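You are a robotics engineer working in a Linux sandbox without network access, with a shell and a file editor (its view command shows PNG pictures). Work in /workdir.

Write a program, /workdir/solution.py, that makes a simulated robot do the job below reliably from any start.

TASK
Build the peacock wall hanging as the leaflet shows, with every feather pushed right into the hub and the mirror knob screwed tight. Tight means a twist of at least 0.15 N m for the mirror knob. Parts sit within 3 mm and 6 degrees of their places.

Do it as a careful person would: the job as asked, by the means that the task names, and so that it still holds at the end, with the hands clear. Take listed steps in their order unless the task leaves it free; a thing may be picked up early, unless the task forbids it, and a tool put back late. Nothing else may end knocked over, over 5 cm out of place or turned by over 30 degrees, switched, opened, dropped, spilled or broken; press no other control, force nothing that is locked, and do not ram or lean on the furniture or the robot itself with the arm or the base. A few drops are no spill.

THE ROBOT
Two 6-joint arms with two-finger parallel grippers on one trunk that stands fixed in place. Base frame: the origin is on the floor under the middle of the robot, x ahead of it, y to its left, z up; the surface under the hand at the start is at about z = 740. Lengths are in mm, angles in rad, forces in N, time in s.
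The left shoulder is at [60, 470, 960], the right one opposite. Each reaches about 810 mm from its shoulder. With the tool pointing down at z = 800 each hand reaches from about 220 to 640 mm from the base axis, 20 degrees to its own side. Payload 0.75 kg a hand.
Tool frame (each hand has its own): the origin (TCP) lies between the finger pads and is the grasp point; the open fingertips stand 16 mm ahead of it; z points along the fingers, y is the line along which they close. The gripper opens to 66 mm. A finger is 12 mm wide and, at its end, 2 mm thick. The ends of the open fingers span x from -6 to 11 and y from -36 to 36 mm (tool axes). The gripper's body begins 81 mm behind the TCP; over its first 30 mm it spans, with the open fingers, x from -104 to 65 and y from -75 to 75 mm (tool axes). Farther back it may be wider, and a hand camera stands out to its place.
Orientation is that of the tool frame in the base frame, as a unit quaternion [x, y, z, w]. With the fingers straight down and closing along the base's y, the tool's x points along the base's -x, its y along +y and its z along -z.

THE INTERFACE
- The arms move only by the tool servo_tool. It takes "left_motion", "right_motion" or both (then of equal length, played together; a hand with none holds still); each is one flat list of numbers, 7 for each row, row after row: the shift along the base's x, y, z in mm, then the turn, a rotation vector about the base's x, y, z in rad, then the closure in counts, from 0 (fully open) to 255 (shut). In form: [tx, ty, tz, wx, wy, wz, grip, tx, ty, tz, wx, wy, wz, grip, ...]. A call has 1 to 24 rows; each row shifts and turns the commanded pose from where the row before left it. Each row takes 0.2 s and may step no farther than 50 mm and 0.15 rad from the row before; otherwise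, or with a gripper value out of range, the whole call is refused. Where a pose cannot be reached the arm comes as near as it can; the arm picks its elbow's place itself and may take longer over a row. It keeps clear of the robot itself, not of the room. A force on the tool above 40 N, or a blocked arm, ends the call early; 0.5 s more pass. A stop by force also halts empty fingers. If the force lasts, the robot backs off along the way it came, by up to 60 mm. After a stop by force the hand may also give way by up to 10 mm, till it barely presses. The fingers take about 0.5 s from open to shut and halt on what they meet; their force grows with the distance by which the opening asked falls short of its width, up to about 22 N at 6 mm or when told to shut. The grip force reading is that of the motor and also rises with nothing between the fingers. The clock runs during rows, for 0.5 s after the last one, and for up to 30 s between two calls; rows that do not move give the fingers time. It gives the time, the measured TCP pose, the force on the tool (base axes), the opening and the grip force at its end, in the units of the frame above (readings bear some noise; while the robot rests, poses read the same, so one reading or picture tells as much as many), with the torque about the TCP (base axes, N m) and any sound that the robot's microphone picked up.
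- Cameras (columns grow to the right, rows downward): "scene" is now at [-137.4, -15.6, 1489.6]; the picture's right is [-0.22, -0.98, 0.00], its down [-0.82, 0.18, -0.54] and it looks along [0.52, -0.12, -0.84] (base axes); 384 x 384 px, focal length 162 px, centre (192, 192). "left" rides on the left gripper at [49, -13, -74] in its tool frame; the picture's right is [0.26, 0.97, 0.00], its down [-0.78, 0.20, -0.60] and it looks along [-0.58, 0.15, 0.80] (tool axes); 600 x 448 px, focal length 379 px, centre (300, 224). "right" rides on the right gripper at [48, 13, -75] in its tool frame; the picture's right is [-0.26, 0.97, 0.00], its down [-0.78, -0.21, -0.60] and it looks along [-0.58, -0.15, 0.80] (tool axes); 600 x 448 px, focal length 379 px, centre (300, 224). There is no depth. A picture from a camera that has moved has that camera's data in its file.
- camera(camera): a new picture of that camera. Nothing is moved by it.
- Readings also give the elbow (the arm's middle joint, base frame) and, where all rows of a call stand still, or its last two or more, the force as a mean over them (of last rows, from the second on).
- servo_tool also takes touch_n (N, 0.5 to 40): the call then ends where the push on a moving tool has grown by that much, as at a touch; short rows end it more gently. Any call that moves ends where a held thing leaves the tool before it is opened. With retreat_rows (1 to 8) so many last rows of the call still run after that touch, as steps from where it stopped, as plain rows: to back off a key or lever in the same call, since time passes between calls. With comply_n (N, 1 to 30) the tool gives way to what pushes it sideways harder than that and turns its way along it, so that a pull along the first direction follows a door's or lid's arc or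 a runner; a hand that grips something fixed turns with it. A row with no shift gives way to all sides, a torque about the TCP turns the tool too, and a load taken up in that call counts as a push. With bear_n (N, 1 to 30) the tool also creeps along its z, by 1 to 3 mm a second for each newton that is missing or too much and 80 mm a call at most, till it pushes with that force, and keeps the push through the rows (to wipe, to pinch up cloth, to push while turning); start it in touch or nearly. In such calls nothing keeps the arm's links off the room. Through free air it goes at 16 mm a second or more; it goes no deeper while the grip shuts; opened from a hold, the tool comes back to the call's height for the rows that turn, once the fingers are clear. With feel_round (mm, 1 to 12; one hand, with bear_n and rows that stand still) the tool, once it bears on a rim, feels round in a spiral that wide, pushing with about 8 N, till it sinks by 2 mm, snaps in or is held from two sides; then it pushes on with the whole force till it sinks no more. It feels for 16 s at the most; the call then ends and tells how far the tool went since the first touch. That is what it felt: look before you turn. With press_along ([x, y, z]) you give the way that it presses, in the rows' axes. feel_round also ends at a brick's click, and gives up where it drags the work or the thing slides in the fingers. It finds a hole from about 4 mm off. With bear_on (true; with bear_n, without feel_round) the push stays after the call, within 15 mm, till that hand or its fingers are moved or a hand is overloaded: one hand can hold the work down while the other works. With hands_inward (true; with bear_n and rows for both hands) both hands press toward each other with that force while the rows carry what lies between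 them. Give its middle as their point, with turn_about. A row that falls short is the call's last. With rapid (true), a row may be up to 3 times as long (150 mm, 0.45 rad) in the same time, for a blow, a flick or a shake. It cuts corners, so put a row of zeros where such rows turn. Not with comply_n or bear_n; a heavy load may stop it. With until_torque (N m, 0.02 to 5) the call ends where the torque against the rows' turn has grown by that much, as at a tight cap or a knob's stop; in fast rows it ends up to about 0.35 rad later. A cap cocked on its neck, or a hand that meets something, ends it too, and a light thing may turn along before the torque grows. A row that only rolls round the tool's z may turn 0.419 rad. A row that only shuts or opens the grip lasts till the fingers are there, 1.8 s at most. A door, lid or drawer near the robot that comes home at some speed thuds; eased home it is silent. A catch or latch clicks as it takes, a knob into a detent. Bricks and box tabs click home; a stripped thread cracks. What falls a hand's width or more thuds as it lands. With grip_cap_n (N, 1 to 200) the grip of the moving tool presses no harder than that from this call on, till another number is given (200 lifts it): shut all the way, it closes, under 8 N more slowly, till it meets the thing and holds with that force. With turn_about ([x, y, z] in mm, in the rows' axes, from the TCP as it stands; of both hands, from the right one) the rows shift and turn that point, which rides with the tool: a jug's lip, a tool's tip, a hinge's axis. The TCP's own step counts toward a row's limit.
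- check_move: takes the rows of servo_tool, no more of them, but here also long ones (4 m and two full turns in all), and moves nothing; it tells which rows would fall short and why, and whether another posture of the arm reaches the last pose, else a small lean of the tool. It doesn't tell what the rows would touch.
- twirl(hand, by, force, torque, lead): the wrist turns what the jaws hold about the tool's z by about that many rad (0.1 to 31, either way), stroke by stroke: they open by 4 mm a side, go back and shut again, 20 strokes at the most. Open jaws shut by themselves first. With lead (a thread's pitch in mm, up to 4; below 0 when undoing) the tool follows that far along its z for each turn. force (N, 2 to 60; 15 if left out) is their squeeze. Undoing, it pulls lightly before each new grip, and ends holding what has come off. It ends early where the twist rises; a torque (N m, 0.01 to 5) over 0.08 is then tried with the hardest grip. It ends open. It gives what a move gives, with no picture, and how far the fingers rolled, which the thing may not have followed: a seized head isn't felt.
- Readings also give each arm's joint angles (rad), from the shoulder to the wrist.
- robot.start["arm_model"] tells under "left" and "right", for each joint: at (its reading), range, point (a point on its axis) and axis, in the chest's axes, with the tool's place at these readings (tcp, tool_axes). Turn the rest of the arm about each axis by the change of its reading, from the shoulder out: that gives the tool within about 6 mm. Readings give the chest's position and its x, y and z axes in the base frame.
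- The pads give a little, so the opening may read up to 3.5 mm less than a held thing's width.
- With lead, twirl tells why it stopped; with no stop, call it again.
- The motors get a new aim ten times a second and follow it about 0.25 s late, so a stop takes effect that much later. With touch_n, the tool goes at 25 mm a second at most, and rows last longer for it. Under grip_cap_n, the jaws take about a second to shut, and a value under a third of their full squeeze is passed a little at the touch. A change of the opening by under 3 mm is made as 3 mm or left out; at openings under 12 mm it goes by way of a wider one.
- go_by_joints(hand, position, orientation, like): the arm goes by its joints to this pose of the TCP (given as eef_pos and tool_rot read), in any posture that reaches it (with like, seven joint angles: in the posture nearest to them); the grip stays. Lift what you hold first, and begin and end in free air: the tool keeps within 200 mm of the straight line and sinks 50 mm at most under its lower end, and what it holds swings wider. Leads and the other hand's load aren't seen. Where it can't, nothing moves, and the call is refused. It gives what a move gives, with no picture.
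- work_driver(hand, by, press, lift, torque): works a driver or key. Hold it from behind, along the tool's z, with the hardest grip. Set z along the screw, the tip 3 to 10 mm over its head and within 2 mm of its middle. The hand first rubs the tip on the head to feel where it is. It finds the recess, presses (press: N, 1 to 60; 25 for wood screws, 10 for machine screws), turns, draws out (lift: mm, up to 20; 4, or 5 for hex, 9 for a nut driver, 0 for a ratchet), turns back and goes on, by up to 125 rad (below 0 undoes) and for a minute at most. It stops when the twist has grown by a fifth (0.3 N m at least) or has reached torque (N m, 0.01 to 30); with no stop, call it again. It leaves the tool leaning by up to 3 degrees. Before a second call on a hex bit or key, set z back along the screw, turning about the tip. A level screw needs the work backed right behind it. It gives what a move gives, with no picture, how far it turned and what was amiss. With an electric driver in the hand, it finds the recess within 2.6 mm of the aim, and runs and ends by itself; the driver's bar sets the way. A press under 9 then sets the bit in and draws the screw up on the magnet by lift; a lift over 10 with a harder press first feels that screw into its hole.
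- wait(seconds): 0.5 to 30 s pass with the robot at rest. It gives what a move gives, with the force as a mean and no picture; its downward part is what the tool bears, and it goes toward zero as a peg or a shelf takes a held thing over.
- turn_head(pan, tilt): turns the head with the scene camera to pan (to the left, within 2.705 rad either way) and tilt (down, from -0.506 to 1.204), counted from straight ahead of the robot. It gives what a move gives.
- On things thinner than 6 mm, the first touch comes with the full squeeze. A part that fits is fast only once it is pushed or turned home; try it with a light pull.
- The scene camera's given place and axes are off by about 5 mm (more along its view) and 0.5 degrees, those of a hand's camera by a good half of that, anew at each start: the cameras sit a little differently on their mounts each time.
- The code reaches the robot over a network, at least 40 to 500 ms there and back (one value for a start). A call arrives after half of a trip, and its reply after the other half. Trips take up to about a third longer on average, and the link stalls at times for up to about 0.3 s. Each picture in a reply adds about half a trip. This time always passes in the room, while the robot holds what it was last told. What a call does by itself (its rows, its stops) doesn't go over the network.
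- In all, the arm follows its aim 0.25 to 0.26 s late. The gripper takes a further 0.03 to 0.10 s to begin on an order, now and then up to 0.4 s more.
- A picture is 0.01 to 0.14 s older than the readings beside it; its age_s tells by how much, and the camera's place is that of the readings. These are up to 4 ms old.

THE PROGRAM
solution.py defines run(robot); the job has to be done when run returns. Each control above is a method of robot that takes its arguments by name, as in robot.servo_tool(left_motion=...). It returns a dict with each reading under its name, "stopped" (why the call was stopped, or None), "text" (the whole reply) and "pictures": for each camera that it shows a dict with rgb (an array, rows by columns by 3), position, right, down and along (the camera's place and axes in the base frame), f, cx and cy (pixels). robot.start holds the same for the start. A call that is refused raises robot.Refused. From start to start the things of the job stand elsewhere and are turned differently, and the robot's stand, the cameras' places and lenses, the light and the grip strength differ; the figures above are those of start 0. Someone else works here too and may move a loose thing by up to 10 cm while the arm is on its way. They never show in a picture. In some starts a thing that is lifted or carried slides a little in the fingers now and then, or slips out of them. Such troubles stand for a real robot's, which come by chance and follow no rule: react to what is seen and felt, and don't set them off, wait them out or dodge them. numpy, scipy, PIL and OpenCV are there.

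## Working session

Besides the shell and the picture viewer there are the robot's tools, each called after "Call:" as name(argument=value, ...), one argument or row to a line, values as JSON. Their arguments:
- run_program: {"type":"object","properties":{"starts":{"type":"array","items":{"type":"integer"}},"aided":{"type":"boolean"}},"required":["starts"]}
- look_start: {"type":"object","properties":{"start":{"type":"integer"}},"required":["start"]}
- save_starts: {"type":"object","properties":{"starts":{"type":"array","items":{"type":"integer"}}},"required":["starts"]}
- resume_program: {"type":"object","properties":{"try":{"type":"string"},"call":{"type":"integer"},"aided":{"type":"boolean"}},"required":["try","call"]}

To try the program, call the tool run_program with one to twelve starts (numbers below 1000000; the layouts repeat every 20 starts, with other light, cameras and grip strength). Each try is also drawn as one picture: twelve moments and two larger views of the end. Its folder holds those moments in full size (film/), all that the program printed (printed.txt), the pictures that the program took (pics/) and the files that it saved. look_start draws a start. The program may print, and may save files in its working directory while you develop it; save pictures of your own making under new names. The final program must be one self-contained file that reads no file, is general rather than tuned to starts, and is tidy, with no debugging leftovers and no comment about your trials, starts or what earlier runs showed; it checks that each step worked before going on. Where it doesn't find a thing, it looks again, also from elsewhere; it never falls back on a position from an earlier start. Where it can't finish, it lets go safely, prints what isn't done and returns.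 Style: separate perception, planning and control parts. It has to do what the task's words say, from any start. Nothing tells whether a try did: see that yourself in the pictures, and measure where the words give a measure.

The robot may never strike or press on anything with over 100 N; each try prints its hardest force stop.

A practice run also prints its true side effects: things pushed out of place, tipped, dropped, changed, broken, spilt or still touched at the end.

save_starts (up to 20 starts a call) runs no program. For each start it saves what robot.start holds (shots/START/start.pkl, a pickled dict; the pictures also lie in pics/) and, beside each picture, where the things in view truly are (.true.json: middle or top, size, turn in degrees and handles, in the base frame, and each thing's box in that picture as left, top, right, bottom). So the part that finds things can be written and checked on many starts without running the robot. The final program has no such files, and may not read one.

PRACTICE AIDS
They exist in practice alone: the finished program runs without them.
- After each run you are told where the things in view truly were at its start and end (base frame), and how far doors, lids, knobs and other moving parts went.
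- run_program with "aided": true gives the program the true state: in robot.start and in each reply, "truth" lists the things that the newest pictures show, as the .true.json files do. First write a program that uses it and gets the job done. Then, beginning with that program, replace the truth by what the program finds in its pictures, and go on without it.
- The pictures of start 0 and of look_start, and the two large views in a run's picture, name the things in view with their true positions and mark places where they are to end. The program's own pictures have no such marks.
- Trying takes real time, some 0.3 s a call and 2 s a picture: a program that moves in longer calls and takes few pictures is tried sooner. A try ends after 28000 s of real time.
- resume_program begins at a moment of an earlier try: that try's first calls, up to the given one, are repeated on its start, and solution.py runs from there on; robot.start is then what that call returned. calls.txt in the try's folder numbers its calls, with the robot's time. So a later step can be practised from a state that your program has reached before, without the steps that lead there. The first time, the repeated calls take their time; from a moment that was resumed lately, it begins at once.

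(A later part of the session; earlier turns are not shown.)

```bash
cd /workdir && cat src/40_planning.py
```

```text
# ======================================================================================
# Planning
# ======================================================================================

CARRY_Z = 828.0
LOOK_HEIGHT = 85.0
RELAY_COST = 4.0
DRAG_COST = 2.0
DRAG_LEG = 60.0
STROKE = 2.7


class Grasp:
    """A way to hold a thing: frame is the tool's pose in the thing's frame.

    A final grasp leaves the hand camera a good view of the part's way into its seat.
    """

    def __init__(self, spot, width, yaw, cost=0.0, final=True, turn=0, pitch=0, roll=0, height=2.3):
        self.width, self.final = width, final and abs(pitch) <= 20 and not roll
        self.cost = cost + abs(turn) / 20 + (pitch / 15) ** 2 + abs(roll) / 6
        height += 3 * np.cos(pitch * DEG) + 4.85 * abs(np.sin(pitch * DEG)) + (width / 2 + 4) * abs(np.sin(roll * DEG))
        hand = pose(rotation=rot_y(pitch * DEG) @ rot_x(np.pi + roll * DEG)) @ pose(3 * UP - FINGERTIP)
        self.frame = flat(*spot, height, (yaw + turn) * DEG) @ hand
        self.squared = flat(*spot, height, yaw * DEG) @ hand


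PITCHES = (0, -10, 10, -20, 20, -30, 30)


def feather_grasps(head, head_width, stem):
    grasps = [Grasp((head, 0), head_width, yaw, final=not yaw, turn=turn, pitch=pitch, roll=roll)
              for yaw, turn, pitch, roll in product((0, 180), (0, -10, 10), PITCHES, (0, -6, 6))]
    return grasps + [Grasp((x, 0), 7, yaw, 1.5, False, pitch=pitch, roll=roll)
                     for x, yaw, pitch, roll in product(stem, (0, 180), (*PITCHES, -42, 42), (0, -12, 12, -24, 24))]


def slab_grasps(spots):
    """Each spot is a point, the direction across which it is gripped, the width there and a cost."""
    return [Grasp(spot, width, across + flip, cost, pitch=pitch, roll=roll)
            for (spot, across, width, cost), flip, pitch, roll in product(spots, (90, -90), PITCHES, (0, -5, 5))]


def wing_grasps(side):
    return slab_grasps([((26 * side, -15), 37 * side, 40, 0), ((27.5 * side, -15), 55 * side, 42, 0.3),
                        ((28 * side, -14), 72 * side, 44, 0.6)])


GRASPS = {name: sorted(grasps, key=lambda grasp: grasp.cost) for name, grasps in {
    "short feather": feather_grasps(52, 24, [20]),
    "long feather": feather_grasps(90.5, 30.4, [52, 25]),
    "right wing": wing_grasps(1),
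    "left wing": wing_grasps(-1),
    "body": slab_grasps([((0, -13), 0, 40, 0), ((1.2, 25), 0, 16, 1.0)]),
    "knob": [Grasp(heading(yaw * DEG)[:2] * 0.3, 27, yaw, final=not pitch, pitch=pitch, height=4)
             for yaw, pitch in product(range(0, 360, 30), PITCHES)],
    "board": [Grasp(pin, 6, yaw, cost, pitch=pitch, height=height)
              for (pin, height, cost), yaw, pitch in product(
                  [(DOWEL, 18, 0), (STUD, 27, 0.5), (STUD, 36.5, 2)], range(0, 360, 10), PITCHES)]}.items()}


def board_holds():
    """Shut fingers on bare spots of the board, leaning clear of a hand that turns the knob."""
    holds = []
    for spot, yaw, pitch in product(BARE_SPOTS, range(0, 360, 15), (-50, -40, 30, 40)):
        hold = Grasp(spot, 0, yaw, pitch=pitch, height=0)
        points = apply(hold.frame, hand_points(0))
        apart = np.linalg.norm(points[:, :2] - STUD, axis=1) - np.where(points[:, 2] > 115, 145, 80)
        hold.cost = abs(pitch) / 30 - min(apart.min(), 30) / 30
        if apart.min() > 0 and points[:, 2].min() > -1:
            holds.append(hold)
    return sorted(holds, key=lambda hold: hold.cost)


HOLDS = board_holds()


class Move:
    """Taking a thing with an arm, to set it into a seat, or else to bring it to a place."""

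    def __init__(self, cost, arm, thing, grasp, opening, seat=None, place=None):
        self.cost, self.arm, self.thing, self.grasp, self.opening = cost, arm, thing, grasp, opening
        self.seat, self.place = seat, place

    @property
    def tool(self):
        return self.thing.place @ self.grasp.frame


def cheapest(options):
    return min(options, key=lambda option: option.cost, default=None)


def clearance(points, solids, above=1.5):
    """The least level distance of points from the solids that they do not pass over."""
    least = Prism.BORDER
    for prism, frame in solids:
        low = points[points[:, 2] < frame[2, 3] + prism.top + above]
        if len(low):
            least = min(least, prism.distance(apply(inverse(frame), low)).min())
    return least


class Planner:
    """Chooses grasps, the board's place, spots to put parts down, viewpoints and routes."""

    def __init__(self, bench, arms):
        self.bench, self.arms = bench, arms
        self.failures = Counter()

    def effort(self, arm, tool, margin=0.06):
        """0 for a pose that an arm takes with ease, more near its stretch, and infinite where it cannot go."""
        joints = arm.linkage.solve(tool)
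        if joints is None:
            return np.inf
        joints = joints - arm.offsets
        if (not arm.linkage.allows(joints, margin) or joints[2] < 0.33 + 2 * margin or joints[4] < 0.3
                or abs(joints[3]) > 1.5 or self.meets_leaflet(tool, 15 + 200 * margin)
                or tool[0, 3] < 2 * STAND_FRONT and self.meets_stand(arm.linkage.forward(joints), 10 + 100 * margin)):
            return np.inf
        return max(0.0, 0.7 - joints[2]) * 2

    @staticmethod
    def meets_stand(tool, room):
        x, _, z = apply(tool, hand_points(48)).T
        return np.any((x < STAND_FRONT + room) & (z < STAND_TOP + 8))

    def meets_leaflet(self, tool, room):
        if self.bench.leaflet is None:
            return False
        x, y, z = apply(inverse(self.bench.leaflet.place) @ tool, hand_points(48)).T
        return np.any((x > z * LEAFLET_LEAN - room) & (np.abs(y) < LEAFLET_HALF_WIDTH + room) & (z < LEAFLET_HEIGHT))

    def drawn_in(self, arm, tool, radius=np.inf):
        """The pose, moved toward the shoulder until it is within reach and within a radius, or None."""
        bearing, distance = arm.linkage.polar(tool[:3, 3] - tool[:3, 2] * arm.linkage.hand)
        for by in np.arange(max(0.0, distance - radius), 400, 5):
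            nearer = shifted(tool, -heading(bearing) * by)
            if self.effort(arm, nearer, 0.0) < np.inf:
                return nearer
        return None

    def nearest_arms(self, point):
        return sorted(self.arms, key=lambda arm: arm.linkage.polar(point)[1])

    def obstacles(self, place, without=()):
        """The solids that rise above the ground on which something lies at a place."""
        level = max(place[2, 3], self.bench.ground(place[:3, 3]) - 2)
        return [(prism, frame) for prism, frame in self.bench.solids(without) if frame[2, 3] + prism.top > level + 3]

    @staticmethod
    def best_opening(tool, width, solids):
        """The opening that leaves the fingers the most room, and that room."""
        openings = [min(66, round(width) + more) for more in (18, 12, 8, 5)]
        rooms = []
        for opening in openings:
            rooms.append(clearance(apply(tool, hand_points(opening)), solids))
            if rooms[-1] > 5:
                break
        return openings[np.argmax(rooms)], max(rooms)

    def picks(self, thing, grasps):
        """The ways in which a thing can be taken as it lies."""
        place, solids = thing.place, self.obstacles(thing.place)
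        moves = []
        for grasp, arm in product(grasps, self.arms):
            tool = place @ grasp.frame
            cost = grasp.cost + self.effort(arm, tool) + self.failures[thing, arm, grasp]
            if cost < np.inf and self.effort(arm, raised(tool, 40), 0.03) < np.inf:
                opening, room = self.best_opening(tool, grasp.width, solids)
                if room > 0.8:
                    moves.append(Move(cost + (max(0.0, 5 - room) / 2) ** 2, arm, thing, grasp, opening))
        return moves

    def seat_effort(self, arm, frame, seat, board, margin=0.06):
        """How hard it is to bring a part home that is held with the tool at frame."""
        places = [seat.place, seat.before(seat.gates[0] + 12, 8), seat.before(seat.gates[0] + 12, 45 * seat.slides)]
        tools = [board @ place @ frame for place in places]
        if seat.shape.round:
            tools = [downward(tool[:3, 3], arm.linkage.polar(tool[:3, 3])[0] + roll)
                     for tool, roll in product(tools[:2], np.linspace(-STROKE, STROKE, 7))]
        return max(self.effort(arm, tool, margin) for tool in tools)

    def mounting_cost(self, arm, grasp, seat, board):
        if not grasp.final:
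            return np.inf
        cost = max(self.seat_effort(arm, frame, seat, board) for frame in (grasp.frame, grasp.squared))
        if seat.shape.round and cost < np.inf and self.holding_pose(arm, board) is None:
            return np.inf
        leaning_in = max(0.0, grasp.frame[0, 2]) * seat.slides
        return cost + 4 * leaning_in

    def fits_at_seat(self, grasp, seat):
        solids = self.bench.board.solids(np.eye(4))[1:]
        return clearance(apply(seat.place @ grasp.frame, hand_points(round(grasp.width) + 6)), solids) > 1.5

    def direct_moves(self, part, seats):
        """For each seat, the best way to take a part straight there, or None."""
        board = self.bench.board.place
        picks = self.picks(part, [grasp for grasp in GRASPS[part.shape.name] if grasp.final])
        best = []
        for seat in seats:
            moves = [Move(pick.cost + self.mounting_cost(pick.arm, pick.grasp, seat, board),
                          pick.arm, part, pick.grasp, pick.opening, seat) for pick in picks if seat.shape is part.shape]
            best.append(next((move for move in sorted(moves, key=lambda move: move.cost)
                              if move.cost < np.inf and self.fits_at_seat(move.grasp, seat)), None))
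        return best

    def free_places(self, part, near):
        """Places on the table, in a tray or on the board with room for a part, the nearest ones first."""
        bench, shape, solids = self.bench, part.shape, self.bench.solids([part])
        spots = np.array(list(product(np.arange(bench.front + 30, 620, 30), np.arange(-540, 541, 30), [0])))
        for spot in sorted(spots, key=lambda spot: norm((spot - near)[:2])):
            level = bench.ground(spot)
            higher = [(prism, frame) for prism, frame in solids if frame[2, 3] + prism.top > level + 3]
            if clearance(spot[None] + UP * level, higher) > 20:
                for yaw in np.arange(0, 360, 360 if shape.round else 30) * DEG:
                    place = flat(*spot[:2], level, yaw) @ pose(-shape.middle * (1, 1, 0))
                    rim = apply(place, shape.rim)
                    if (rim[:, 0].min() > bench.front and clearance(rim, higher) > 12
                            and all(abs(bench.ground(point) - level) < 1 for point in rim[::3])):
                        yield place

    def room_to_let_go(self, arm, part, grasp, place):
        tool, points = place @ grasp.frame, hand_points(round(grasp.width) + 12)
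        return (self.effort(arm, tool) < np.inf and self.effort(arm, raised(tool, 40), 0.03) < np.inf
                and clearance(apply(tool, points), self.obstacles(place, [part])) > 6)

    def relay_move(self, part, seats):
        """The best way to put a part down where either arm can take it for one of the seats."""
        board, moves = self.bench.board.place, []
        finals = [(grasp.cost + self.mounting_cost(arm, grasp, seat, board), arm, grasp)
                  for arm, grasp, seat in product(self.arms, GRASPS[part.shape.name], seats)
                  if grasp.final and seat.shape is part.shape and self.fits_at_seat(grasp, seat)]
        finals = sorted((final for final in finals if final[0] < np.inf), key=lambda final: final[0])[:12]
        picks = sorted(self.picks(part, GRASPS[part.shape.name]), key=lambda pick: pick.cost)[:120]
        if not finals or not picks:
            return None
        takers = {picks[0].arm, finals[0][1]}
        near = part.middle if len(takers) == 1 else np.array([self.bench.front, 0, 0])
        for place in self.free_places(part, near):
            then = next((cost + self.effort(arm, place @ grasp.frame) for cost, arm, grasp in finals
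                         if self.room_to_let_go(arm, part, grasp, place)), None)
            first = then is not None and next(
                (pick for pick in picks if self.room_to_let_go(pick.arm, part, pick.grasp, place)), None)
            if first:
                cost = RELAY_COST + first.cost + then + self.effort(first.arm, place @ first.grasp.frame)
                moves.append(Move(cost, first.arm, part, first.grasp, first.opening, place=place))
                if len(moves) > 40 or cost < RELAY_COST + picks[0].cost + finals[0][0] + 0.3:
                    break
        return cheapest(moves)

    def next_move(self, parts, seats):
        """Pairs parts with seats and returns the first move; a part that lies on the board goes first."""
        bench = self.bench
        for part, seat in product(parts, seats):
            if part.shape is seat.shape and seat.has_taken(inverse(bench.board.place) @ part.place):
                return self.direct_moves(part, [seat])[0]
        table = [self.direct_moves(part, seats) for part in parts]
        costs = np.array([[min(move.cost if move else np.inf, 2 * RELAY_COST) + 100 * (part.shape is not seat.shape)
                           for move, seat in zip(moves, seats)] for moves, part in zip(table, parts)])
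        pairs = sorted(zip(*linear_sum_assignment(costs)),
                       key=lambda pair: (not bench.board.covers(parts[pair[0]].middle), costs[pair]))
        for row, column in pairs:
            moves = [table[row][column]]
            if costs[row, column] > RELAY_COST + 1:
                moves.append(self.relay_move(parts[row], [seats[column]]))
            if any(moves):
                return cheapest(filter(None, moves))
        return None

    def board_cost(self, board, seats):
        """How hard it is to fill the seats with the board at a place."""
        total = 0.0
        for seat in seats:
            supply = [part.middle for part in self.bench.parts(seat.shape)] or [board[:3, 3]]
            supplier, best = self.nearest_arms(np.mean(supply, 0))[0], 6 * RELAY_COST
            for grasp, arm in product(GRASPS[seat.shape.name], self.arms):
                cost = grasp.cost + RELAY_COST * (arm is not supplier)
                if cost < best:
                    best = min(best, cost + self.mounting_cost(arm, grasp, seat, board))
            total += best
        return total

    def board_move(self, seats, gain=DRAG_COST):
        """The next leg on which to draw the board toward a better place, or None if it may stay."""
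        bench, board = self.bench, self.bench.board
        solids = [solid for thing in (*bench.trays, *bench.fixtures, *bench.loose) for solid in thing.solids(thing.place)
                  if thing not in bench.loose or not board.covers(thing.middle)]
        rim = apply(raised(board.place, -BOARD_THICKNESS), board.shape.rim)
        room, front = clearance(rim, solids), min(bench.front - 50, rim[:, 0].min())

        def is_free(shift):
            return (rim[:, 0].min() + shift[0] >= front and clearance(rim + shift, solids) > 16
                    and all(clearance(rim + shift * share, solids) > min(room - 1, 10) for share in (0.25, 0.5, 0.75)))

        limit = self.board_cost(board.place, seats) - gain
        shifts = [np.array(shift) for shift in product(np.arange(-280, 41, 20), np.arange(-240, 241, 20), [0.0])]
        costs = [(self.board_cost(shifted(board.place, shift), seats) + norm(shift) / 200, shift)
                 for shift in shifts if limit > 0 and norm(shift) > 15 and is_free(shift)]
        log("  board cost", limit + gain, sorted(((round(c, 1), s[:2].tolist()) for c, s in costs))[:2])  # DBG
        for cost, shift in sorted(costs, key=lambda option: option[0])[:10]:
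            move = cost < limit and self.drag_move(shift / np.ceil(norm(shift) / DRAG_LEG))
            if move:
                return move
        return None

    def drag_move(self, shift):
        """A pin is drawn along the line on which the fingers close, or it would slide out of them."""
        board = self.bench.board
        grasps = [grasp for grasp in GRASPS["board"]
                  if abs(board.place[:3, :3] @ grasp.frame[:3, 1] @ shift) > 0.99 * norm(shift)]
        moves = self.picks(board, grasps)
        for move in moves:
            move.cost += self.effort(move.arm, shifted(move.tool, shift))
            move.place = shifted(board.place, shift)
        return cheapest(move for move in moves if move.cost < np.inf)

    def holding_pose(self, turner, board):
        """The pose in which the other arm holds the board down while this one turns the knob, or None."""
        arm, = (arm for arm in self.arms if arm is not turner)
        stud, side = apply(board, (*STUD, 0)), np.sign(arm.linkage.shoulder[1])
        for hold in HOLDS:
            tool = board @ hold.frame
            if (side * (tool[1, 3] - tool[1, 2] * arm.linkage.hand - stud[1]) > 120
                    and self.effort(arm, tool) + self.effort(arm, raised(tool, 70), 0.03) < 0.5):
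                return tool
        return None

    @staticmethod
    def parking(arm):
        return downward(arm.linkage.shoulder + (220, 0, 0), 0)

    def viewpoint(self, arm, point, height, turn=0.0):
        """A pose from which the hand camera sees a point on the table, or None."""
        bearing, solids = arm.linkage.polar(point)[0], self.bench.solids()
        for ahead, swing in product((0.45, 0.8, 1.2), (0, 0.4, -0.4, 0.9, -0.9, 1.5, -1.5, 2.2, -2.2)):
            yaw = bearing + turn + swing
            tool = downward(np.r_[point[:2], TABLE_Z + height] - heading(yaw) * ahead * height, yaw)
            if (self.effort(arm, tool) < 0.3 and arm.linkage.polar(tool[:3, 3])[1] > 220
                    and clearance(apply(tool, hand_points(66)), solids, 20) > 22):
                return tool
        return None

    def route(self, arm, goal, load=None):
        """Joint angles that lead to a pose, by way of a lifted or drawn-in arm if need be."""
        points = hand_points(66) if load is None else np.r_[hand_points(66), load]
        solids, best = self.bench.solids(), (-np.inf, None)
        for height, radius in ((0, np.inf), (CARRY_Z, 500), (870, np.inf), (870, 460), (900, 380)):
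            ends = [raised(end, max(0.0, height - end[2, 3])) for end in (arm.tool, goal)]
            stops = [self.drawn_in(arm, end, limit) for end, limit in zip(ends[:1] * 2 + ends[1:] * 2, (np.inf, radius, radius, np.inf))]
            if any(stop is None for stop in stops):
                continue
            path = [arm.joints, *(arm.joints_for(stop) for stop in (*stops, goal))]
            path = [b for a, b in zip(path, path[1:]) if np.abs(b - a).max() > 0.002]
            legs = [np.linspace(a, b, 3 + int(np.abs((b - a) * (25, 25, 25, 8, 8, 6)).max()))[1:]
                    for a, b in zip([arm.joints, *path], path)]
            tools = [arm.linkage.forward(joints + arm.offsets) for leg in legs for joints in leg]
            room = clearance(np.vstack([apply(tool, points) for tool in tools]), solids, 6) if tools else np.inf
            if room > best[0]:
                best = room, path
            if room > 15:
                break
        log("    route", height, radius, "%.0f" % best[0])  # DBG
        return best[1]
```

```bash
cd /workdir && cat src/50_control.py
```

```text
# ======================================================================================
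# Control
# ======================================================================================

class Setback(Exception):
    """A step has not worked out; the job then looks again and plans anew."""


class Arm:
    """One arm. Its soft joints sag and stick, so every aim leads the wanted angles by that much."""
    STIFFNESS = np.array([80.0, 100.0, 120.0, 30.0, 30.0, 17.0]) * 1000

    def __init__(self, robot, side):
        self.robot, self.side, self.linkage = robot, side, Linkage(robot.start, side)
        self.offsets = np.zeros(6)
        self.asked = 66
        self.note(robot.start)
        self.way, self.trim = np.zeros(6), np.zeros(6)
        self.drift()

    def note(self, reply):
        self.reply = reply
        self.opening = reply[self.side + "_gripper_width"]
        read = pose(reply[self.side + "_eef_pos"], Rotation.from_quat(reply[self.side + "_tool_rot"]).as_matrix())
        self.joints, solved = joints_of(reply[self.side + "_joint angles"]), self.linkage.solve(read)
        if solved is not None and np.abs(solved - self.joints).max() < 0.02:
            self.joints = (self.joints + solved) / 2

    def call(self, control, **arguments):
        try:
            self.note(control(**arguments))
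        except self.robot.Refused as refusal:
            self.drift()
            raise Setback(f"a move was refused: {refusal}") from refusal

    def drift(self):
        """After a move that ended early, the robot aims at about where the arm stands."""
        self.aim, self.command, self.adrift = self.joints, self.linkage.forward(self.joints), True

    @property
    def tool(self):
        """Where the tool truly is."""
        return self.linkage.forward(self.joints + self.offsets)

    @property
    def twist(self):
        """The torque in N m with which the tool is turned clockwise, as seen from above."""
        return self.reply[self.side + "_wrist_torque"][2]

    def joints_for(self, tool):
        joints = self.linkage.solve(tool)
        if joints is None or not self.linkage.allows(joints - self.offsets):
            raise Setback("a pose is out of reach")
        return joints - self.offsets

    def lead(self, joints, way):
        """How far an aim has to lie beyond the joints for them to go on moving that way."""
        reach = norm((self.linkage.chain(joints)[1][3] - self.linkage.shoulder)[:2]) / 100
        sag = np.array([0, 2.8 - 4.9 * reach, -4.4 - 1.15 * reach, 0, 0, 0])
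        play = np.array([4.0, 1.4 + 2.5 * reach, 7.5, 2.7, 2.0, 4.0])
        return (sag + way * play) / 1000

    def strain(self, joints, force):
        """How far an aim has to lie beyond the joints for the tool to bear with a force."""
        return 0 if force is None else self.linkage.jacobian(joints + self.offsets)[:3].T @ force / self.STIFFNESS

    def anchor(self):
        """Makes sure of where the robot is aiming, after something else than rows has moved it."""
        aim = self.joints + self.lead(self.joints, 0)
        tool = self.linkage.forward(aim)
        self.call(self.robot.go_by_joints, hand=self.side, position=tool[:3, 3].tolist(),
                  orientation=Rotation.from_matrix(tool[:3, :3]).as_quat().tolist(), like=np.insert(aim, 2, 0).tolist())
        self.aim, self.command, self.way, self.adrift = aim, tool, np.zeros(6), False

    def rows_to(self, aim):
        """The rows from the present aim to a new one, in the steps that the robot resolves."""
        for count in range(1, 200):
            tools = [self.linkage.forward(joints) for joints in np.linspace(self.aim, aim, count + 1)]
            steps = [step_between(a, b) for a, b in zip(tools, tools[1:])]
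            if all(norm(step[:3]) < 48 and norm(step[3:]) < 0.145 for step in steps) and (
                    np.abs(aim - self.aim).max() < 0.3 * count):
                break
        self.aim, rows = aim, []
        for tool in tools[1:]:
            step = step_between(self.command, tool)
            step = np.r_[step[:3].round(1), step[3:].round(4)]
            self.command = stepped(self.command, step)
            rows.append([*step, round(255 * (1 - self.asked / 66))])
        return rows

    def send(self, aims):
        rows = [row for aim in aims for row in self.rows_to(aim)]
        for first in range(0, len(rows), 24):
            self.call(self.robot.servo_tool, **{self.side + "_motion": np.ravel(rows[first:first + 24]).tolist()})
            if self.reply["stopped"] or "out of reach" in self.reply["text"]:
                log("STOP", self.reply["text"])  # DBG
                self.drift()
                raise Setback(self.reply["stopped"] or "the arm fell short")

    def follow(self, path, force=None, learn=False):
        """Runs through joint angles; with a force, the tool bears that way while it does."""
        aims, last = [], self.joints
        for joints in path:
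            self.way = np.where(np.abs(joints - last) > 0.0004, np.sign(joints - last), self.way)
            aims.append(joints + self.lead(joints, self.way) + self.trim + self.strain(joints, force))
            last = joints
        self.send(aims + aims[-1:])
        if learn:
            self.trim += 0.25 * np.clip(path[-1] - self.joints, -0.006, 0.006)

    def glide(self, *tools, speed=10.0, **options):
        """Straight moves of the tool from pose to pose, by speed mm a row."""
        path = []
        for start, end in zip((self.tool, *tools), tools):
            step = step_between(start, end)
            count = int(np.ceil(max(norm(step[:3]), 200 * norm(step[3:]), 0.1) / speed))
            path += [self.joints_for(stepped(start, step * (i + 1) / count)) for i in range(count)]
        if np.abs(np.diff([self.joints, *path], axis=0)).max() > 0.5:
            raise Setback("the wrist would have to swing round")
        self.follow(path, **options)

    def rest(self):
        """Takes all strain off the joints."""
        self.way = np.zeros(6)
        self.send([self.joints + self.lead(self.joints, 0) + self.trim])

    def set_opening(self, opening):
        """The fingers go to this opening during the next move."""
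        self.asked = np.clip(opening, 0, 66)

    def grip(self, opening):
        self.set_opening(opening)
        self.send([self.aim] * 4)


class Hand:
    """What one arm does with things. load is the part that it holds, at the pose held in the tool frame."""
    TIP_DIP = 0.045
    SQUEEZE = 6.5
    HOLDING_FORCE = 7.0
    KNOB_TWIST = 0.25
    LEAST_TWIST = 0.18

    def __init__(self, arm, bench, planner):
        self.arm, self.bench, self.planner, self.vision = arm, bench, planner, bench.vision
        self.load = self.held = self.grasp = None
        self.engaged = self.parked = False

    def within_reach(self, tool):
        nearer = self.planner.drawn_in(self.arm, tool)
        if nearer is None:
            raise Setback("a pose is out of reach")
        return nearer

    def rise(self, height=CARRY_Z):
        """Straight up, and inward where the arm is too short for that."""
        arm, tool = self.arm, self.arm.tool
        if tool[2, 3] < height - 5:
            stops = [self.planner.drawn_in(arm, raised(tool, by)) for by in np.linspace(0, height - tool[2, 3], 4)[1:]]
            if stops[0] is not None:
                arm.glide(*[stop for stop in stops if stop is not None], speed=12)
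        if arm.adrift:
            arm.anchor()

    def travel(self, tool):
        self.rise()
        self.parked = False
        load = None if self.load is None else apply(self.held, self.load.shape.rim)
        path = self.planner.route(self.arm, tool, load)
        if path is None:
            raise Setback("there is no way to a pose")
        if path:
            before = [self.arm.joints, *path][-2]
            run_in = (path[-1] - before) * min(0.5, 0.06 / np.abs(path[-1] - before).max())
            self.arm.follow([*path[:-1], path[-1] - run_in, path[-1]])

    def park(self):
        if not self.parked:
            self.travel(self.planner.parking(self.arm))
            self.parked = True

    def look_at(self, point, height, turn=0.0):
        """A picture of a point on the table, or None if this hand cannot get one."""
        tool = self.planner.viewpoint(self.arm, point, height, turn)
        if tool is None:
            return None
        self.arm.set_opening(66)
        self.travel(tool)
        return self.vision.shoot(self.arm)

    def hover(self, tool):
        """Goes to where the camera has a good look before the tool comes down to a pose."""
        self.travel(self.within_reach(raised(tool, max(LOOK_HEIGHT, CARRY_Z - tool[2, 3]))))

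    def take(self, move):
        """Comes down from above a thing and shuts the fingers on it."""
        arm, thing, before = self.arm, move.thing, move.tool
        arm.glide(self.within_reach(shifted(raised(before, 40), before[:3, 0] * (8, 8, 0))), learn=True)
        thing.stirred(1.5, 0.02)
        if not self.vision.follow(self.vision.shoot(arm), thing) or norm((move.tool - before)[:3, 3]) > 7:
            raise Setback(f"the {thing.shape.name} is not where it was")
        arm.set_opening(move.opening)
        arm.glide(raised(move.tool, 16), speed=6, learn=True)
        arm.glide(move.tool, speed=3)
        log("  down", st(step_between(move.tool, arm.tool)), move.opening)  # DBG
        if arm.tool[2, 3] > move.tool[2, 3] + 3:
            thing.stirred()
            raise Setback(f"the fingers did not get round the {thing.shape.name}")
        self.grasp, self.held = move.grasp, inverse(arm.tool) @ thing.place
        arm.grip(move.grasp.width - self.SQUEEZE)
        thing.stirred()
        log("  grip", arm.opening, move.grasp.width)  # DBG
        if not self.pinches() or arm.opening > move.grasp.width + 3:
            raise Setback(f"the fingers missed the {thing.shape.name}")
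        if thing is not self.bench.board:
            self.load = thing
            self.bench.forget(thing)

    def let_go(self, by=10):
        arm = self.arm
        arm.rest()
        arm.grip(arm.opening + by)
        self.load, self.engaged = None, False
        self.rise(max(CARRY_Z, arm.tool[2, 3] + 40))

    def pinches(self):
        return self.arm.opening > self.arm.asked + 1.5

    def holds(self):
        return self.load is not None and self.pinches()

    def sight_load(self):
        """Takes a picture and measures how the part sits in the fingers."""
        if not self.holds():
            raise Setback(f"the {self.load.shape.name} has slipped out")
        picture, shape = self.vision.shoot(self.arm), self.load.shape
        self.bench.hide_behind_board(picture)
        fit = self.vision.in_hand(picture, shape, self.held)
        log("    in hand", fit.matched, fit.expected, st(step_between(self.held, self.vision.mounts[self.arm] @ fit.frame)), self.arm.opening)  # DBG
        if fit.convinces(0.35):
            self.held = self.vision.mounts[self.arm] @ fit.frame
        elif self.grasp.final:
            raise Setback(f"the {shape.name} does not show in the fingers")
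        picture.solids = self.load.solids(inverse(self.vision.mounts[self.arm]) @ self.held)
        return picture

    def sight(self, seat, touched=False):
        """Measures the part and the board, and returns the part's pose in the board's frame."""
        board = self.bench.board
        board.stirred(*((3.0, 0.04) if touched else (0.7, 0.006)))
        before = board.place  # DBG
        picture = self.sight_load()
        if not self.vision.follow(picture, board, roam=120) and self.bench.in_view(picture, board) > 60:
            raise Setback("the board does not show")
        place = inverse(board.place) @ self.arm.tool @ self.held
        log("  sight", desc(inverse(seat.place) @ place), "board moved", st(step_between(before, board.place)), *sounds(self.arm))  # DBG
        return place

    def tool_for(self, place):
        """The tool's pose that puts the part at a place in the board's frame."""
        place = self.bench.board.place @ place
        if not self.load.shape.round:
            return place @ inverse(self.held)
        tool = downward(place[:3, 3], self.arm.linkage.polar(place[:3, 3])[0] + STROKE)
        return tool @ pose(-self.held[:3, 3])

    def enter(self, seat, gate):
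        """Brings the part past the slot's mouth or a pin's top."""
        arm, distance = self.arm, seat.gates[gate]
        if seat.slides:
            ready = seat.before(distance + 12, 8, self.TIP_DIP)
            way = [seat.before(distance + 5, -1, self.TIP_DIP), seat.before(distance - 9, -1, self.TIP_DIP)]
        else:
            ready, way = seat.before(distance + 5.5), [seat.before(distance - 5)]
        bias = np.zeros(3)
        for attempt in range(8):
            if attempt and seat.slides:
                arm.glide(self.tool_for(way[0]), speed=4)
            arm.glide(self.tool_for(ready), speed=5, learn=not attempt and not gate)
            self.engaged = gate > 0
            self.sight(seat, touched=attempt > 0)
            self.engaged = True
            arm.glide(*(self.tool_for(shifted(place, -bias)) for place in way), speed=2)
            place = self.sight(seat, touched=True)
            if seat.has_taken(place, gate):
                return
            bias = np.clip(bias + 0.6 * seat.aside(place, gate), -4, 4)
            log("RETRY enter", seat.shape.name)  # DBG
        self.engaged = gate > 0
        raise Setback(f"the {seat.shape.name} does not go in")

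    def press_home(self, seat):
        arm = self.arm
        inward = -(self.bench.board.place @ seat.place)[:3, :3] @ seat.entry
        if seat.slides:
            arm.glide(self.tool_for(seat.before(4, 0, 0.01)), speed=2)
        for force in (2, 3, 4.5, 6) if seat.slides else (2, 5):
            arm.glide(self.tool_for(seat.before(-1)), speed=1.5, force=inward * force)
            if seat.miss(self.sight(seat, touched=True))[0] < (0.7 if seat.slides else 2.5):
                return
            log("RETRY press", seat.shape.name)  # DBG

    def mount(self, seat, helper):
        """Sets the part in the fingers into its seat and lets go of it."""
        place = inverse(self.bench.board.place) @ self.arm.tool @ self.held
        self.engaged = seat.has_taken(place)
        if self.engaged:
            place = self.sight(seat, touched=True)
        else:
            self.rise(self.arm.tool[2, 3] + 60)
            self.sight_load()
            above = self.tool_for(seat.before(seat.gates[0] + 12))
            self.travel(self.within_reach(raised(above, max(12, CARRY_Z + 5 - above[2, 3]))))
            place = self.sight(seat)
            if self.planner.seat_effort(self.arm, inverse(self.held), seat, self.bench.board.place, 0.01) == np.inf:
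                raise Setback("the seat is out of reach with this grasp")
        for gate in range(len(seat.gates)):
            if not seat.has_taken(place, gate):
                self.enter(seat, gate)
        if seat.shape.round:
            hold = self.planner.holding_pose(self.arm, self.bench.board.place)
            if hold is None:
                raise Setback("the other hand cannot hold the board")
            helper.hold_board(hold)
            self.screw(seat)
            helper.park()
        else:
            self.press_home(seat)
        self.let_go()

    def hold_board(self, tool):
        """Bears on the board with shut fingers."""
        arm = self.arm
        arm.set_opening(0)
        self.travel(raised(tool, 70))
        arm.glide(raised(tool, 10), learn=True)
        arm.glide(raised(tool, -2), speed=2, force=-UP * self.HOLDING_FORCE)
        log("  holding", desc(tool), st(step_between(tool, arm.tool)), arm.reply[arm.side + "_ft_force"])  # DBG

    def screw(self, seat):
        """Turns the knob down, stroke by stroke, until it resists enough."""
        twists, peaks = [], []
        for _ in range(14):
            height = self.take_anew(seat)
            peaks.append(self.stroke(0.15 if height < 2.8 else 0.6, twists))
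            if height < 2.8 and (peaks[-1] > self.KNOB_TWIST or sum(peak > self.LEAST_TWIST for peak in peaks) > 1):
                self.bench.tight = True
                return
        raise Setback("the knob does not get tight")

    def stroke(self, step, twists):
        """Turns the knob about its own axis; returns the most by which the twist rose over that of a free knob."""
        arm, peak = self.arm, 0.0
        start, axis = arm.tool, pose((arm.tool @ self.held)[:3, 3])
        for angle in np.arange(step, 2 * STROKE + 0.01, step):
            tool = axis @ flat(0, 0, 0, -angle) @ inverse(axis) @ start
            arm.follow([arm.joints_for(tool)])
            twists.append(arm.twist)
            rise = arm.twist - np.median(twists)
            peak = max(peak, rise)
            log("    roll %.2f twist %.2f" % (angle, twists[-1]), arm.reply[arm.side + "_ft_force"], arm.opening, st(step_between(tool, arm.tool)), *sounds(arm))  # DBG
            if peak > self.KNOB_TWIST or peak > 0.15 and rise < peak - 0.1 or norm((arm.tool - tool)[:2, 3]) > 5:
                break
        return peak

    def take_anew(self, seat):
        """Lets go of the knob on the stud, rolls the wrist back and grips it again; returns its height over home."""
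        arm, board = self.arm, self.bench.board
        self.grasp = GRASPS["knob"][0]
        self.held = inverse(self.grasp.frame)
        arm.rest()
        arm.grip(self.grasp.width + 16)
        arm.follow([arm.joints_for(raised(arm.tool, 6)), arm.joints_for(self.tool_for(seat.before(20)))])
        picture = self.vision.shoot(arm)
        board.stirred()
        before = board.place  # DBG
        place = self.bench.check(picture, seat) if self.vision.follow(picture, board, roam=60) else None
        log("  knob", place is not None and desc(inverse(seat.place) @ place), "board moved", st(step_between(before, board.place)))  # DBG
        height = 0.0 if place is None else seat.miss(place)[0]
        arm.glide(self.tool_for(seat.before(max(height, 2.5))), speed=2)
        log("  down", st(step_between(self.tool_for(seat.before(max(height, 2.5))), arm.tool)))  # DBG
        arm.grip(self.grasp.width - 2 * self.SQUEEZE)
        if not self.pinches():
            raise Setback("the knob is not on the stud")
        return height

    def put_down(self, place):
        arm, part = self.arm, self.load
        self.rise(arm.tool[2, 3] + 60)
        self.sight_load()
        tool = place @ self.grasp.frame
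        self.hover(tool)
        self.sight_load()
        levelled = place @ inverse(self.held)
        if not part.shape.round and self.planner.effort(arm, levelled, 0.02) < np.inf:
            tool = levelled
        lowest = apply(tool @ self.held, part.shape.rim)[:, 2].min()
        tool = raised(tool, place[2, 3] + 0.5 - lowest)
        arm.glide(raised(tool, 14), learn=True)
        arm.glide(tool, speed=3)
        lying = arm.tool @ self.held
        self.let_go()
        self.bench.loose.append(part.put(flat(*lying[:2, 3], place[2, 3], yaw_of(lying)), (4, 4, 1.5, 0.1)))

    def drag(self, place):
        """Draws the board, held by a pin, along the table."""
        board = self.bench.board
        shift = (place - board.place)[:3, 3] * (1, 1, 0)
        start = self.arm.tool
        try:
            self.arm.glide(shifted(start, shift), speed=4)
        finally:
            board.put(shifted(board.place, (self.arm.tool - start)[:3, 3] * (1, 1, 0)), (10, 10, 0.5, 0.2))
        self.let_go(14)

    def set_aside(self):
        """Puts the part in the fingers down on the nearest free place."""
        self.rise()
        self.grasp = copy(self.grasp)
        self.grasp.final = False
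        for place in self.planner.free_places(self.load, self.arm.tool[:3, 3]):
            if self.planner.room_to_let_go(self.arm, self.load, self.grasp, place):
                return self.put_down(place)

    def recover(self):
        """After a setback, leaves the hand empty and clear of everything."""
        for _ in range(3):
            try:
                if self.load is not None:
                    self.bench.last_seen[self.load.shape] = self.arm.tool[:3, 3]
                if self.holds() and not self.engaged:
                    self.set_aside()
                if self.pinches():
                    self.let_go()
                self.load, self.engaged = None, False
                return self.rise()
            except Setback as setback:
                print("Setback:", setback)
```

```bash
cd /workdir && cat src/60_job.py; cat exp/am.py | head -80; cat exp/dbg.py; cat dev/t_plan.py
```

```text
# ======================================================================================
# The job
# ======================================================================================

class Job:
    SETBACKS = 4
    TOLERANCE = 2.0
    SIDES = (0.0, 1.3, -1.3)

    def __init__(self, robot):
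        self.robot = robot
        arms = [Arm(robot, side) for side in ("left", "right")]
        self.vision = Vision(robot, arms)
        self.bench = Bench(self.vision)
        self.planner = Planner(self.bench, arms)
        self.hands = {arm: Hand(arm, self.bench, self.planner) for arm in arms}
        self.active = None
        self.drags, self.setbacks, self.refits = 8, 0, Counter()

    def use(self, arm):
        """The hand of an arm, with the other one out of its way."""
        self.other(self.hands[arm]).park()
        self.active = self.hands[arm]
        return self.active

    def other(self, hand):
        return next(other for other in self.hands.values() if other is not hand)

    def look_at(self, point, height, turn=0.0, arms=None):
        for arm in arms or self.planner.nearest_arms(point):
            if self.planner.viewpoint(arm, point, height, turn) is not None:
                return self.use(arm).look_at(point, height, turn)
        return None

    def survey(self):
        for arm, hand in self.hands.items():
            hand.rise()
            self.vision.shoot(arm)
            hand.park()
        for pan, tilt in ((0, 0.91), (0, 0.75), (0.25, 1.0), (-0.25, 1.0)):
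            self.robot.turn_head(pan=pan, tilt=tilt)
            if self.bench.survey(Picture(self.robot.camera(camera="scene")["pictures"]["scene"])):
                return
        raise Setback("the board, the trays and the leaflet do not all show")

    def find_board(self, arm=None, turn=0.0):
        """A picture of the board, whose place is then known."""
        board = self.bench.board
        for height, swing in ((150, 0), (230, 0), (230, 1), (300, -1)):
            picture = self.look_at(board.place[:3, 3], height, turn + swing, arm and [arm])
            if picture and self.vision.follow(picture, board, roam=140):
                return picture
        raise Setback("the board does not show")

    def calibrate(self, arm):
        """Views of the board from three sides tell how far the joints' readings are off."""
        for turn in self.SIDES:
            self.find_board(arm, turn)
            log("cal", arm.side, arm.offsets * 1e3, desc(self.bench.board.place))  # DBG

    def open_seats(self, seats=SEATS):
        return [seat for seat in seats if seat not in self.bench.filled]

    def missing(self, seats):
        """The shapes of which fewer parts are known than these seats need."""
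        shapes = [seat.shape for seat in self.open_seats(seats)]
        return [shape for shape in shapes if len(self.bench.parts(shape)) < shapes.count(shape)]

    def scan(self, point, height=210, turn=0.0):
        picture = self.look_at(point, height, turn)
        if picture:
            self.bench.observe(picture, point, 190)

    def search(self, seats):
        """Looks over the table, outward from where such parts were last, until the seats have theirs."""
        bench = self.bench
        for height, turn in ((210, 0.0), (170, 1.0)):
            points = [np.array(point) for point in product((300, 490, 680), range(-600, 601, 200), [TABLE_Z])]
            points += [bench.last_seen[shape] for shape in set(self.missing(seats)) if shape in bench.last_seen]
            while points and self.missing(seats):
                shape = self.missing(seats)[0]
                hints = [part.middle for part in bench.parts(shape)] or [bench.board.middle]
                hint = bench.last_seen.get(shape, np.mean(hints, 0))
                points.sort(key=lambda point: norm((point - hint)[:2]))
                self.scan(points.pop(0), height, turn)

    def review(self, seat, picture):
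        """Tells whether a picture shows a seat's part; if that is not home, it counts as loose again."""
        bench = self.bench
        place = bench.check(picture, seat)
        if place is None:
            return False
        log("  review", SEATS.index(seat), seat.shape.name, desc(inverse(seat.place) @ place), "error %.1f" % seat.error(place))  # DBG
        allowed = min(self.TOLERANCE + 0.4 * self.refits[seat], 3.0)
        bench.mark(seat, seat.error(place) < allowed and (bench.tight or not seat.shape.round))
        if seat not in bench.filled:
            log("RETRY refit", seat.shape.name)  # DBG
            self.refits[seat] += 1
            bench.loose.append(bench.thing(seat.shape.name, bench.board.place @ place, (2, 2, 1, 0.05)))
        return True

    def inspect(self, seats, picture=None):
        """Looks at seats, from other sides if need be; one whose part does not show counts as open."""
        board, unseen, views = self.bench.board, list(seats), Counter()
        while unseen:
            board.stirred()
            if picture and self.vision.follow(picture, board, roam=100):
                unseen = [seat for seat in unseen if not self.review(seat, picture)]
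            if unseen and views[unseen[0]] == len(self.SIDES):
                self.bench.mark(unseen.pop(0), False)
            if unseen:
                spot = apply(board.place @ unseen[0].place, unseen[0].shape.middle)
                picture = self.look_at((spot + board.place[:3, 3]) / 2, 140, self.SIDES[views[unseen[0]]])
                views[unseen[0]] += 1

    def confirm(self, seat):
        self.active.arm.grip(66)
        self.inspect([seat], self.vision.shoot(self.active.arm))

    def plan(self, seats):
        """The board is drawn into reach while it is bare, for feathers shake loose on the way."""
        bench, planner = self.bench, self.planner
        parts = [part for part in bench.loose if any(part.shape is seat.shape for seat in seats)]
        if not parts:
            return None
        move = planner.board_move(SEATS) if self.drags and not bench.filled else None
        self.drags = self.drags - 1 if move else 0
        return move or planner.next_move(parts, seats) or planner.board_move(seats, gain=0.0)

    def approach(self, move):
        """Looks at a thing from above; returns the move as it is best in the light of that, or None."""
        hand = self.use(move.arm)
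        hand.arm.set_opening(66)
        hand.hover(move.tool)
        picture, before = self.vision.shoot(hand.arm), move.tool
        if move.thing is self.bench.board:
            move.thing.stirred()
            seen = self.vision.follow(picture, move.thing, roam=140)
            return move if seen and norm((move.tool - before)[:3, 3]) < 10 else None
        self.bench.observe(picture, move.thing.middle, 130)
        if move.thing not in self.bench.loose or norm(step_between(before, move.tool) * (1, 1, 1, 99, 99, 99)) > 15:
            return None
        picks = [pick for pick in self.planner.picks(move.thing, [move.grasp]) if pick.arm is move.arm]
        if not picks or picks[0].cost > move.cost + 1:
            return None
        move.opening = picks[0].opening
        return move

    def carry_out(self, move):
        hand = self.active
        hand.take(move)
        if move.thing is self.bench.board:
            hand.drag(move.place)
            hand.arm.grip(66)
            if not self.vision.follow(self.vision.shoot(hand.arm), move.thing, roam=60):
                self.find_board()
            log("  dragged", desc(move.thing.place))  # DBG
        elif move.seat is None:
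            hand.put_down(move.place)
        else:
            hand.mount(move.seat, self.other(hand))
            self.confirm(move.seat)

    def advance(self, seats):
        """Makes one move toward filling the seats."""
        move = self.plan(seats)
        if move is None:
            self.search(seats)
            self.find_board()
            move = self.plan(seats)
        if move is None:
            raise Setback("no part for the next seat is in reach")
        log("MOVE", move.arm.side, move.thing.shape.name, desc(move.thing.place), gd(move.grasp), "cost %.1f" % move.cost, "seat %d" % SEATS.index(move.seat) if move.seat else desc(move.place))  # DBG
        try:
            if self.approach(move):
                self.carry_out(move)
            else:
                self.planner.failures[move.thing, move.arm, move.grasp] += 0.3
                log("RETRY approach")  # DBG
        except Setback as setback:
            print("Setback:", setback)
            self.planner.failures[move.thing, move.arm, move.grasp] += 1.5
            self.take_stock(move)

    def take_stock(self, move):
        """After a move has failed, empties the hand and finds out what has become of the thing."""
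        hand = self.active
        at_seat, lost, spot = hand.engaged, hand.load is not None and not hand.holds(), hand.arm.tool[:3, 3]
        hand.recover()
        if at_seat:
            self.confirm(move.seat)
        if move.seat not in self.bench.filled and (at_seat or lost):
            self.scan(spot, 170)

    def fill(self, step):
        """Carries out one step of the leaflet, and puts right what shifts meanwhile; tells whether all is well."""
        seats = [seat for seat in SEATS if seat in step or seat.slides and SEATS.index(seat) < SEATS.index(step[0])]
        for _ in range(20 + 6 * len(step)):
            try:
                if not self.open_seats(seats):
                    self.inspect(seats)
                if not self.open_seats(seats) or self.setbacks > self.SETBACKS:
                    break
                self.advance(next(filter(None, map(self.open_seats, LEAFLET_STEPS.values()))))
            except Setback as setback:
                print("Setback:", setback)
                self.setbacks += 1
                self.active.recover()
        return not self.open_seats(seats)

    def prepare(self):
        self.survey()
        for arm, tray in zip(self.hands, self.bench.trays):
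            self.calibrate(arm)
            for x in (-75, 75):
                self.scan(apply(tray.place, (x, 0, 0)))
        self.search(SEATS)

    def build(self):
        for title, seats in LEAFLET_STEPS.items():
            if not self.fill(seats):
                break
        self.active.park()


def run(robot):
    job = Job(robot)
    job.prepare()
    job.build()
AM={'left': {'at': [0.97302, 0.61872, 0.0, 0.85032, 0.00087, 1.69786, 0.96813], 'range': [[-3.05433, 3.05433], [-1.81514, 1.22173], [0.0, 0.0], [0.03491, 3.10669], [-3.05433, 3.05433], [-1.8326, 2.19911], [-3.05433, 3.05433]], 'point': [[60.0, 470.0, -48.1], [60.0, 470.0, 0.0], [60.0, 470.0, 0.0], [185.2, 286.1, 209.8], [297.2, 121.6, 230.2], [353.2, 39.4, 240.3], [351.6, 41.5, 135.6]], 'axis': [[0.0, 0.0, -1.0], [0.8266, 0.5628, 0.0], [0.0, 0.0, 0.0], [0.8266, 0.5628, 0.0], [-0.5599, 0.8223, -0.1015], [0.8266, 0.5628, -0.0009], [0.015, -0.0205, 0.9997]], 'slides': [False, False, False, False, False, False, False], 'tcp': [350.3, 43.5, 40.6], 'tool_axes': [[-0.9999, 0.0041, 0.0143], [0.0044, 0.9998, 0.0204], [-0.0142, 0.0205, -0.9997]]}, 'right': {'at': [0.43546, 0.10612, 0.0, 1.58214, 0.0007, 1.4748, 0.43127], 'range': [[-3.05433, 3.05433], [-1.81514, 1.22173], [0.0, 0.0], [0.03491, 3.10669], [-3.05433, 3.05433], [-1.8326, 2.19911], [-3.05433, 3.05433]], 'point': [[60.0, -470.0, -48.0], [60.0, -470.0, 0.0], [60.0, -470.0, 0.0], [142.5, -431.6, 292.0], [322.6, -347.8, 268.6], [412.6, -305.9, 256.8], [410.6, -306.8, 152.1]], 'axis': [[0.0, 0.0, 1.0], [-0.4219, 0.9067, 0.0], [0.0, 0.0, 0.0], [-0.4219, 0.9067, 0.0], [0.9004, 0.4189, -0.1172], [-0.4218, 0.9067, 0.0006], [-0.0197, -0.0085, -0.9998]], 'slides': [False, False, False, False, False, False, False], 'tcp': [408.8, -307.6, 57.1], 'tool_axes': [[-0.9998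, -0.0033, 0.019], [-0.0035, 1.0, -0.0084], [-0.0189, -0.0085, -0.9998]]}}


import pickle, io, zlib, base64, time as _time
np.set_printoptions(precision=1, suppress=True, linewidth=190)
_LOG = []
_CALLS = [0, 0]
def log(*a):
    _LOG.append("%4d/%03d " % tuple(_CALLS) + " ".join(str(x) for x in a))
_print = print
def print(*a):
    log("PRINT", *a)
def desc(T): return '[%.1f %.1f %.1f | %.1f %.1f %.1f]' % (*T[:3, 3], *(rotvec(T) / DEG))
def st(v): return '[%.1f %.1f %.1f | %.1f %.1f %.1f]' % (*v[:3], *(v[3:] / DEG))
def gd(g): return 'w%.0f lean(%.0f %.0f)' % (g.width, *np.degrees(np.arcsin(g.frame[:2, 2])))
def sounds(a): return [l for l in a.reply['text'].split('\n') if any(w in l for w in ('sound', 'click', 'thud', 'heard', 'microphone', 'crack'))]
class _Spy:
    def __init__(self, robot): self.r = robot; self.start = robot.start; self.Refused = robot.Refused; self.truth = None
    def __getattr__(self, name):
        def call(**k):
            reply = getattr(self.r, name)(**k); _CALLS[0] += 1
            if name == "camera": _CALLS[1] += 1
            if reply.get("truth") and name == "camera": _TRUTH[_CALLS[1]] = reply["truth"]
            return reply
        return call
_TRUTH = {}
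def _names(robot):
    d = {"robot": robot}
    d.update({"c:" + k: v for k, v in globals().items() if isinstance(v, type) and v.__module__ == Job.__module__})
    d.update({"s:" + k: v for k, v in SHAPES.items()})
    d.update({"t:%d" % i: v for i, v in enumerate(SEATS)})
    d.update({"g:%s:%d" % (k, i): g for k, v in GRASPS.items() for i, g in enumerate(v)})
    return d
def _dump(job):
    ids = {id(v): k for k, v in _names(job.robot).items()}
    class P(pickle.Pickler):
        def persistent_id(self, o):
            if isinstance(o, Shape) and id(o) not in ids: return "s:board"
            if isinstance(o, np.ndarray) and o.ndim == 3: return "none"
            return ids.get(id(o))
    f = io.BytesIO(); P(f).dump((job, _CALLS)); open("state_%d.bin" % _CALLS[0], "wb").write(base64.b64encode(zlib.compress(f.getvalue())))
def _load(text, robot):
    names = _names(robot)
    class U(pickle.Unpickler):
        def persistent_load(self, k): return names.get(k)
    job, calls = U(io.BytesIO(zlib.decompress(base64.b64decode(text)))).load()
    _CALLS[0] = calls[0]
    job.bench.mark(None, False)
    return job
_SHOTS = {}
_shoot = Vision.shoot
def _sh(self, arm):
    p = _shoot(self, arm); job = _JOB[0]; b = job.bench; h = job.hands[arm]
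    _SHOTS[_CALLS[1]] = dict(call=_CALLS[0], side=arm.side, joints=p.joints, opening=arm.opening, camera=self.camera(p), mount=self.mounts[arm], offsets=arm.offsets,
        board=b.board and b.board.place, filled=[SEATS.index(s) for s in b.filled], load=h.load and h.load.shape.name, held=h.held, loose=[(t.shape.name, t.place) for t in b.loose])
    return p
Vision.shoot = _sh
_JOB = [None]
_init = Job.__init__
def _in(self, robot): _JOB[0] = self; _init(self, robot)
Job.__init__ = _in
_advance = Job.advance
def _adv(self, seats):
    _dump(self); _advance(self, seats)
Job.advance = _adv
_run = run
def run(robot):
    robot.start.setdefault('arm_model', AM)
    t0, c0 = _time.time(), _time.process_time()
    try:
        if "STATE" in globals():
            job = _JOB[0] = _load(STATE, _Spy(robot))
            globals().get("resumed", Job.build)(job)
        else:
            _run(_Spy(robot))
    except Exception:
        import traceback; log("PRINT CRASH", traceback.format_exc()[-900:])
    open("log.txt", "w").write("\n".join(_LOG) + "\n")
    pickle.dump((_TRUTH, _SHOTS), open("truth.pkl", "wb"))
    from collections import Counter
    _print("\n".join(l[:150] if "CRASH" not in l else l for l in _LOG if "PRINT" in l)[-1200:])
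    _print(dict(Counter(l.split("RETRY ")[1] for l in _LOG if "RETRY" in l)), "moves", sum("MOVE" in l for l in _LOG), _CALLS, "real %.0f cpu %.0f" % (_time.time() - t0, _time.process_time() - c0))
exec(open('dev/lay.py').read().split("if __name__")[0])
def log(*a): print(*a) if VERB else None
VERB=len(sys.argv)>2
class FakeArm:
    def __init__(s,S,side): s.side=side; s.linkage=Linkage(S,side); s.offsets=np.zeros(6); s.joints=np.zeros(6)
def gd(g): 
    z=g.frame[:3,2]; return 'w%.0f t%.0f c%.1f'%(g.width,np.degrees(np.arccos(-z[2])),g.cost)
for s in eval(sys.argv[1]):
    S=start_of(s); arms=[FakeArm(S,h) for h in('left','right')]; V=Vision(None,arms); B=Bench(V); t0=time.time()
    assert B.survey(Picture(S['pictures']['scene'])); wings=['right wing','left wing']
    for t in truths(s):
        if 'tray' in t['name']: B.trays[0 if 'long' in t['name'] else 1].put(flat(*t['centre'][:2],740,t['yaw']*DEG+np.pi/2)); continue
        n,T=truth_pose(t,wings.pop() if 'wing' in t['name'] else None)
        if n=='board': B.board.put(T)
        else: B.loose.append(B.thing(n,T))
    if not B.parts(SHAPES['knob']): B.loose.append(B.thing('knob',shifted(B.parts(SHAPES['body'])[0].place,(-100,0,0))))
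    P=Planner(B,arms); out=[]
    for title,seats in LEAFLET_STEPS.items():
        for it in range(25):
            op=[x for x in seats if x not in B.filled]
            if not op: break
            parts=[p for p in B.loose if any(p.shape is x.shape for x in op)]
            if not parts: out.append('NOPART'); break
            
            grp=op if op[0].slides else [x for x in SEATS if not x.slides and x not in B.filled]
            m=(not B.filled and P.board_move(SEATS)) or P.next_move(parts,op)
            if m is None:
                m=P.board_move(op,0.0)
            if m is None:
                out.append('STUCK')
                print('board',B.board.place[:3,3].round(),round(yaw_of(B.board.place)/DEG),'leaflet',B.leaflet.place[:3,3].round(),round(yaw_of(B.leaflet.place)/DEG),'front',B.front,[SEATS.index(x) for x in op],[(p.middle.round(),round(yaw_of(p.place)/DEG),len(P.picks(p,GRASPS[p.shape.name]))) for p in parts],P.board_cost(B.board.place,op))
                if VERB: exec(open('/tmp/dbg1.py').read())
                break
            if m.thing is B.board: out.append('D%s%s'%(m.arm.side[0],(m.place-m.thing.place)[:2,3].round().astype(int).tolist())); B.board.put(m.place)
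            elif m.seat and m.seat.shape.round:
                h=P.holding_pose(m.arm,B.board.place); out.append('K'+m.arm.side[0]+(' NOHOLD' if h is None else str((h[:3,3]-B.board.place[:3,3]).round())+str(h[:3,2].round(1)))); B.mark(m.seat,True)
            elif m.seat: out.append('%s%.0f/%.1f'%(m.arm.side[0],np.degrees(np.arcsin(m.grasp.frame[0,2])),m.cost)); B.loose.remove(m.thing); B.mark(m.seat,True)
            else: out.append('RELAY(%s %s %s)'%(m.arm.side[0],gd(m.grasp),m.place[:3,3].round())); m.thing.put(m.place)
        out.append('|')
    print(s,' '.join(out),'%.0fs'%(time.time()-t0),flush=True)
```

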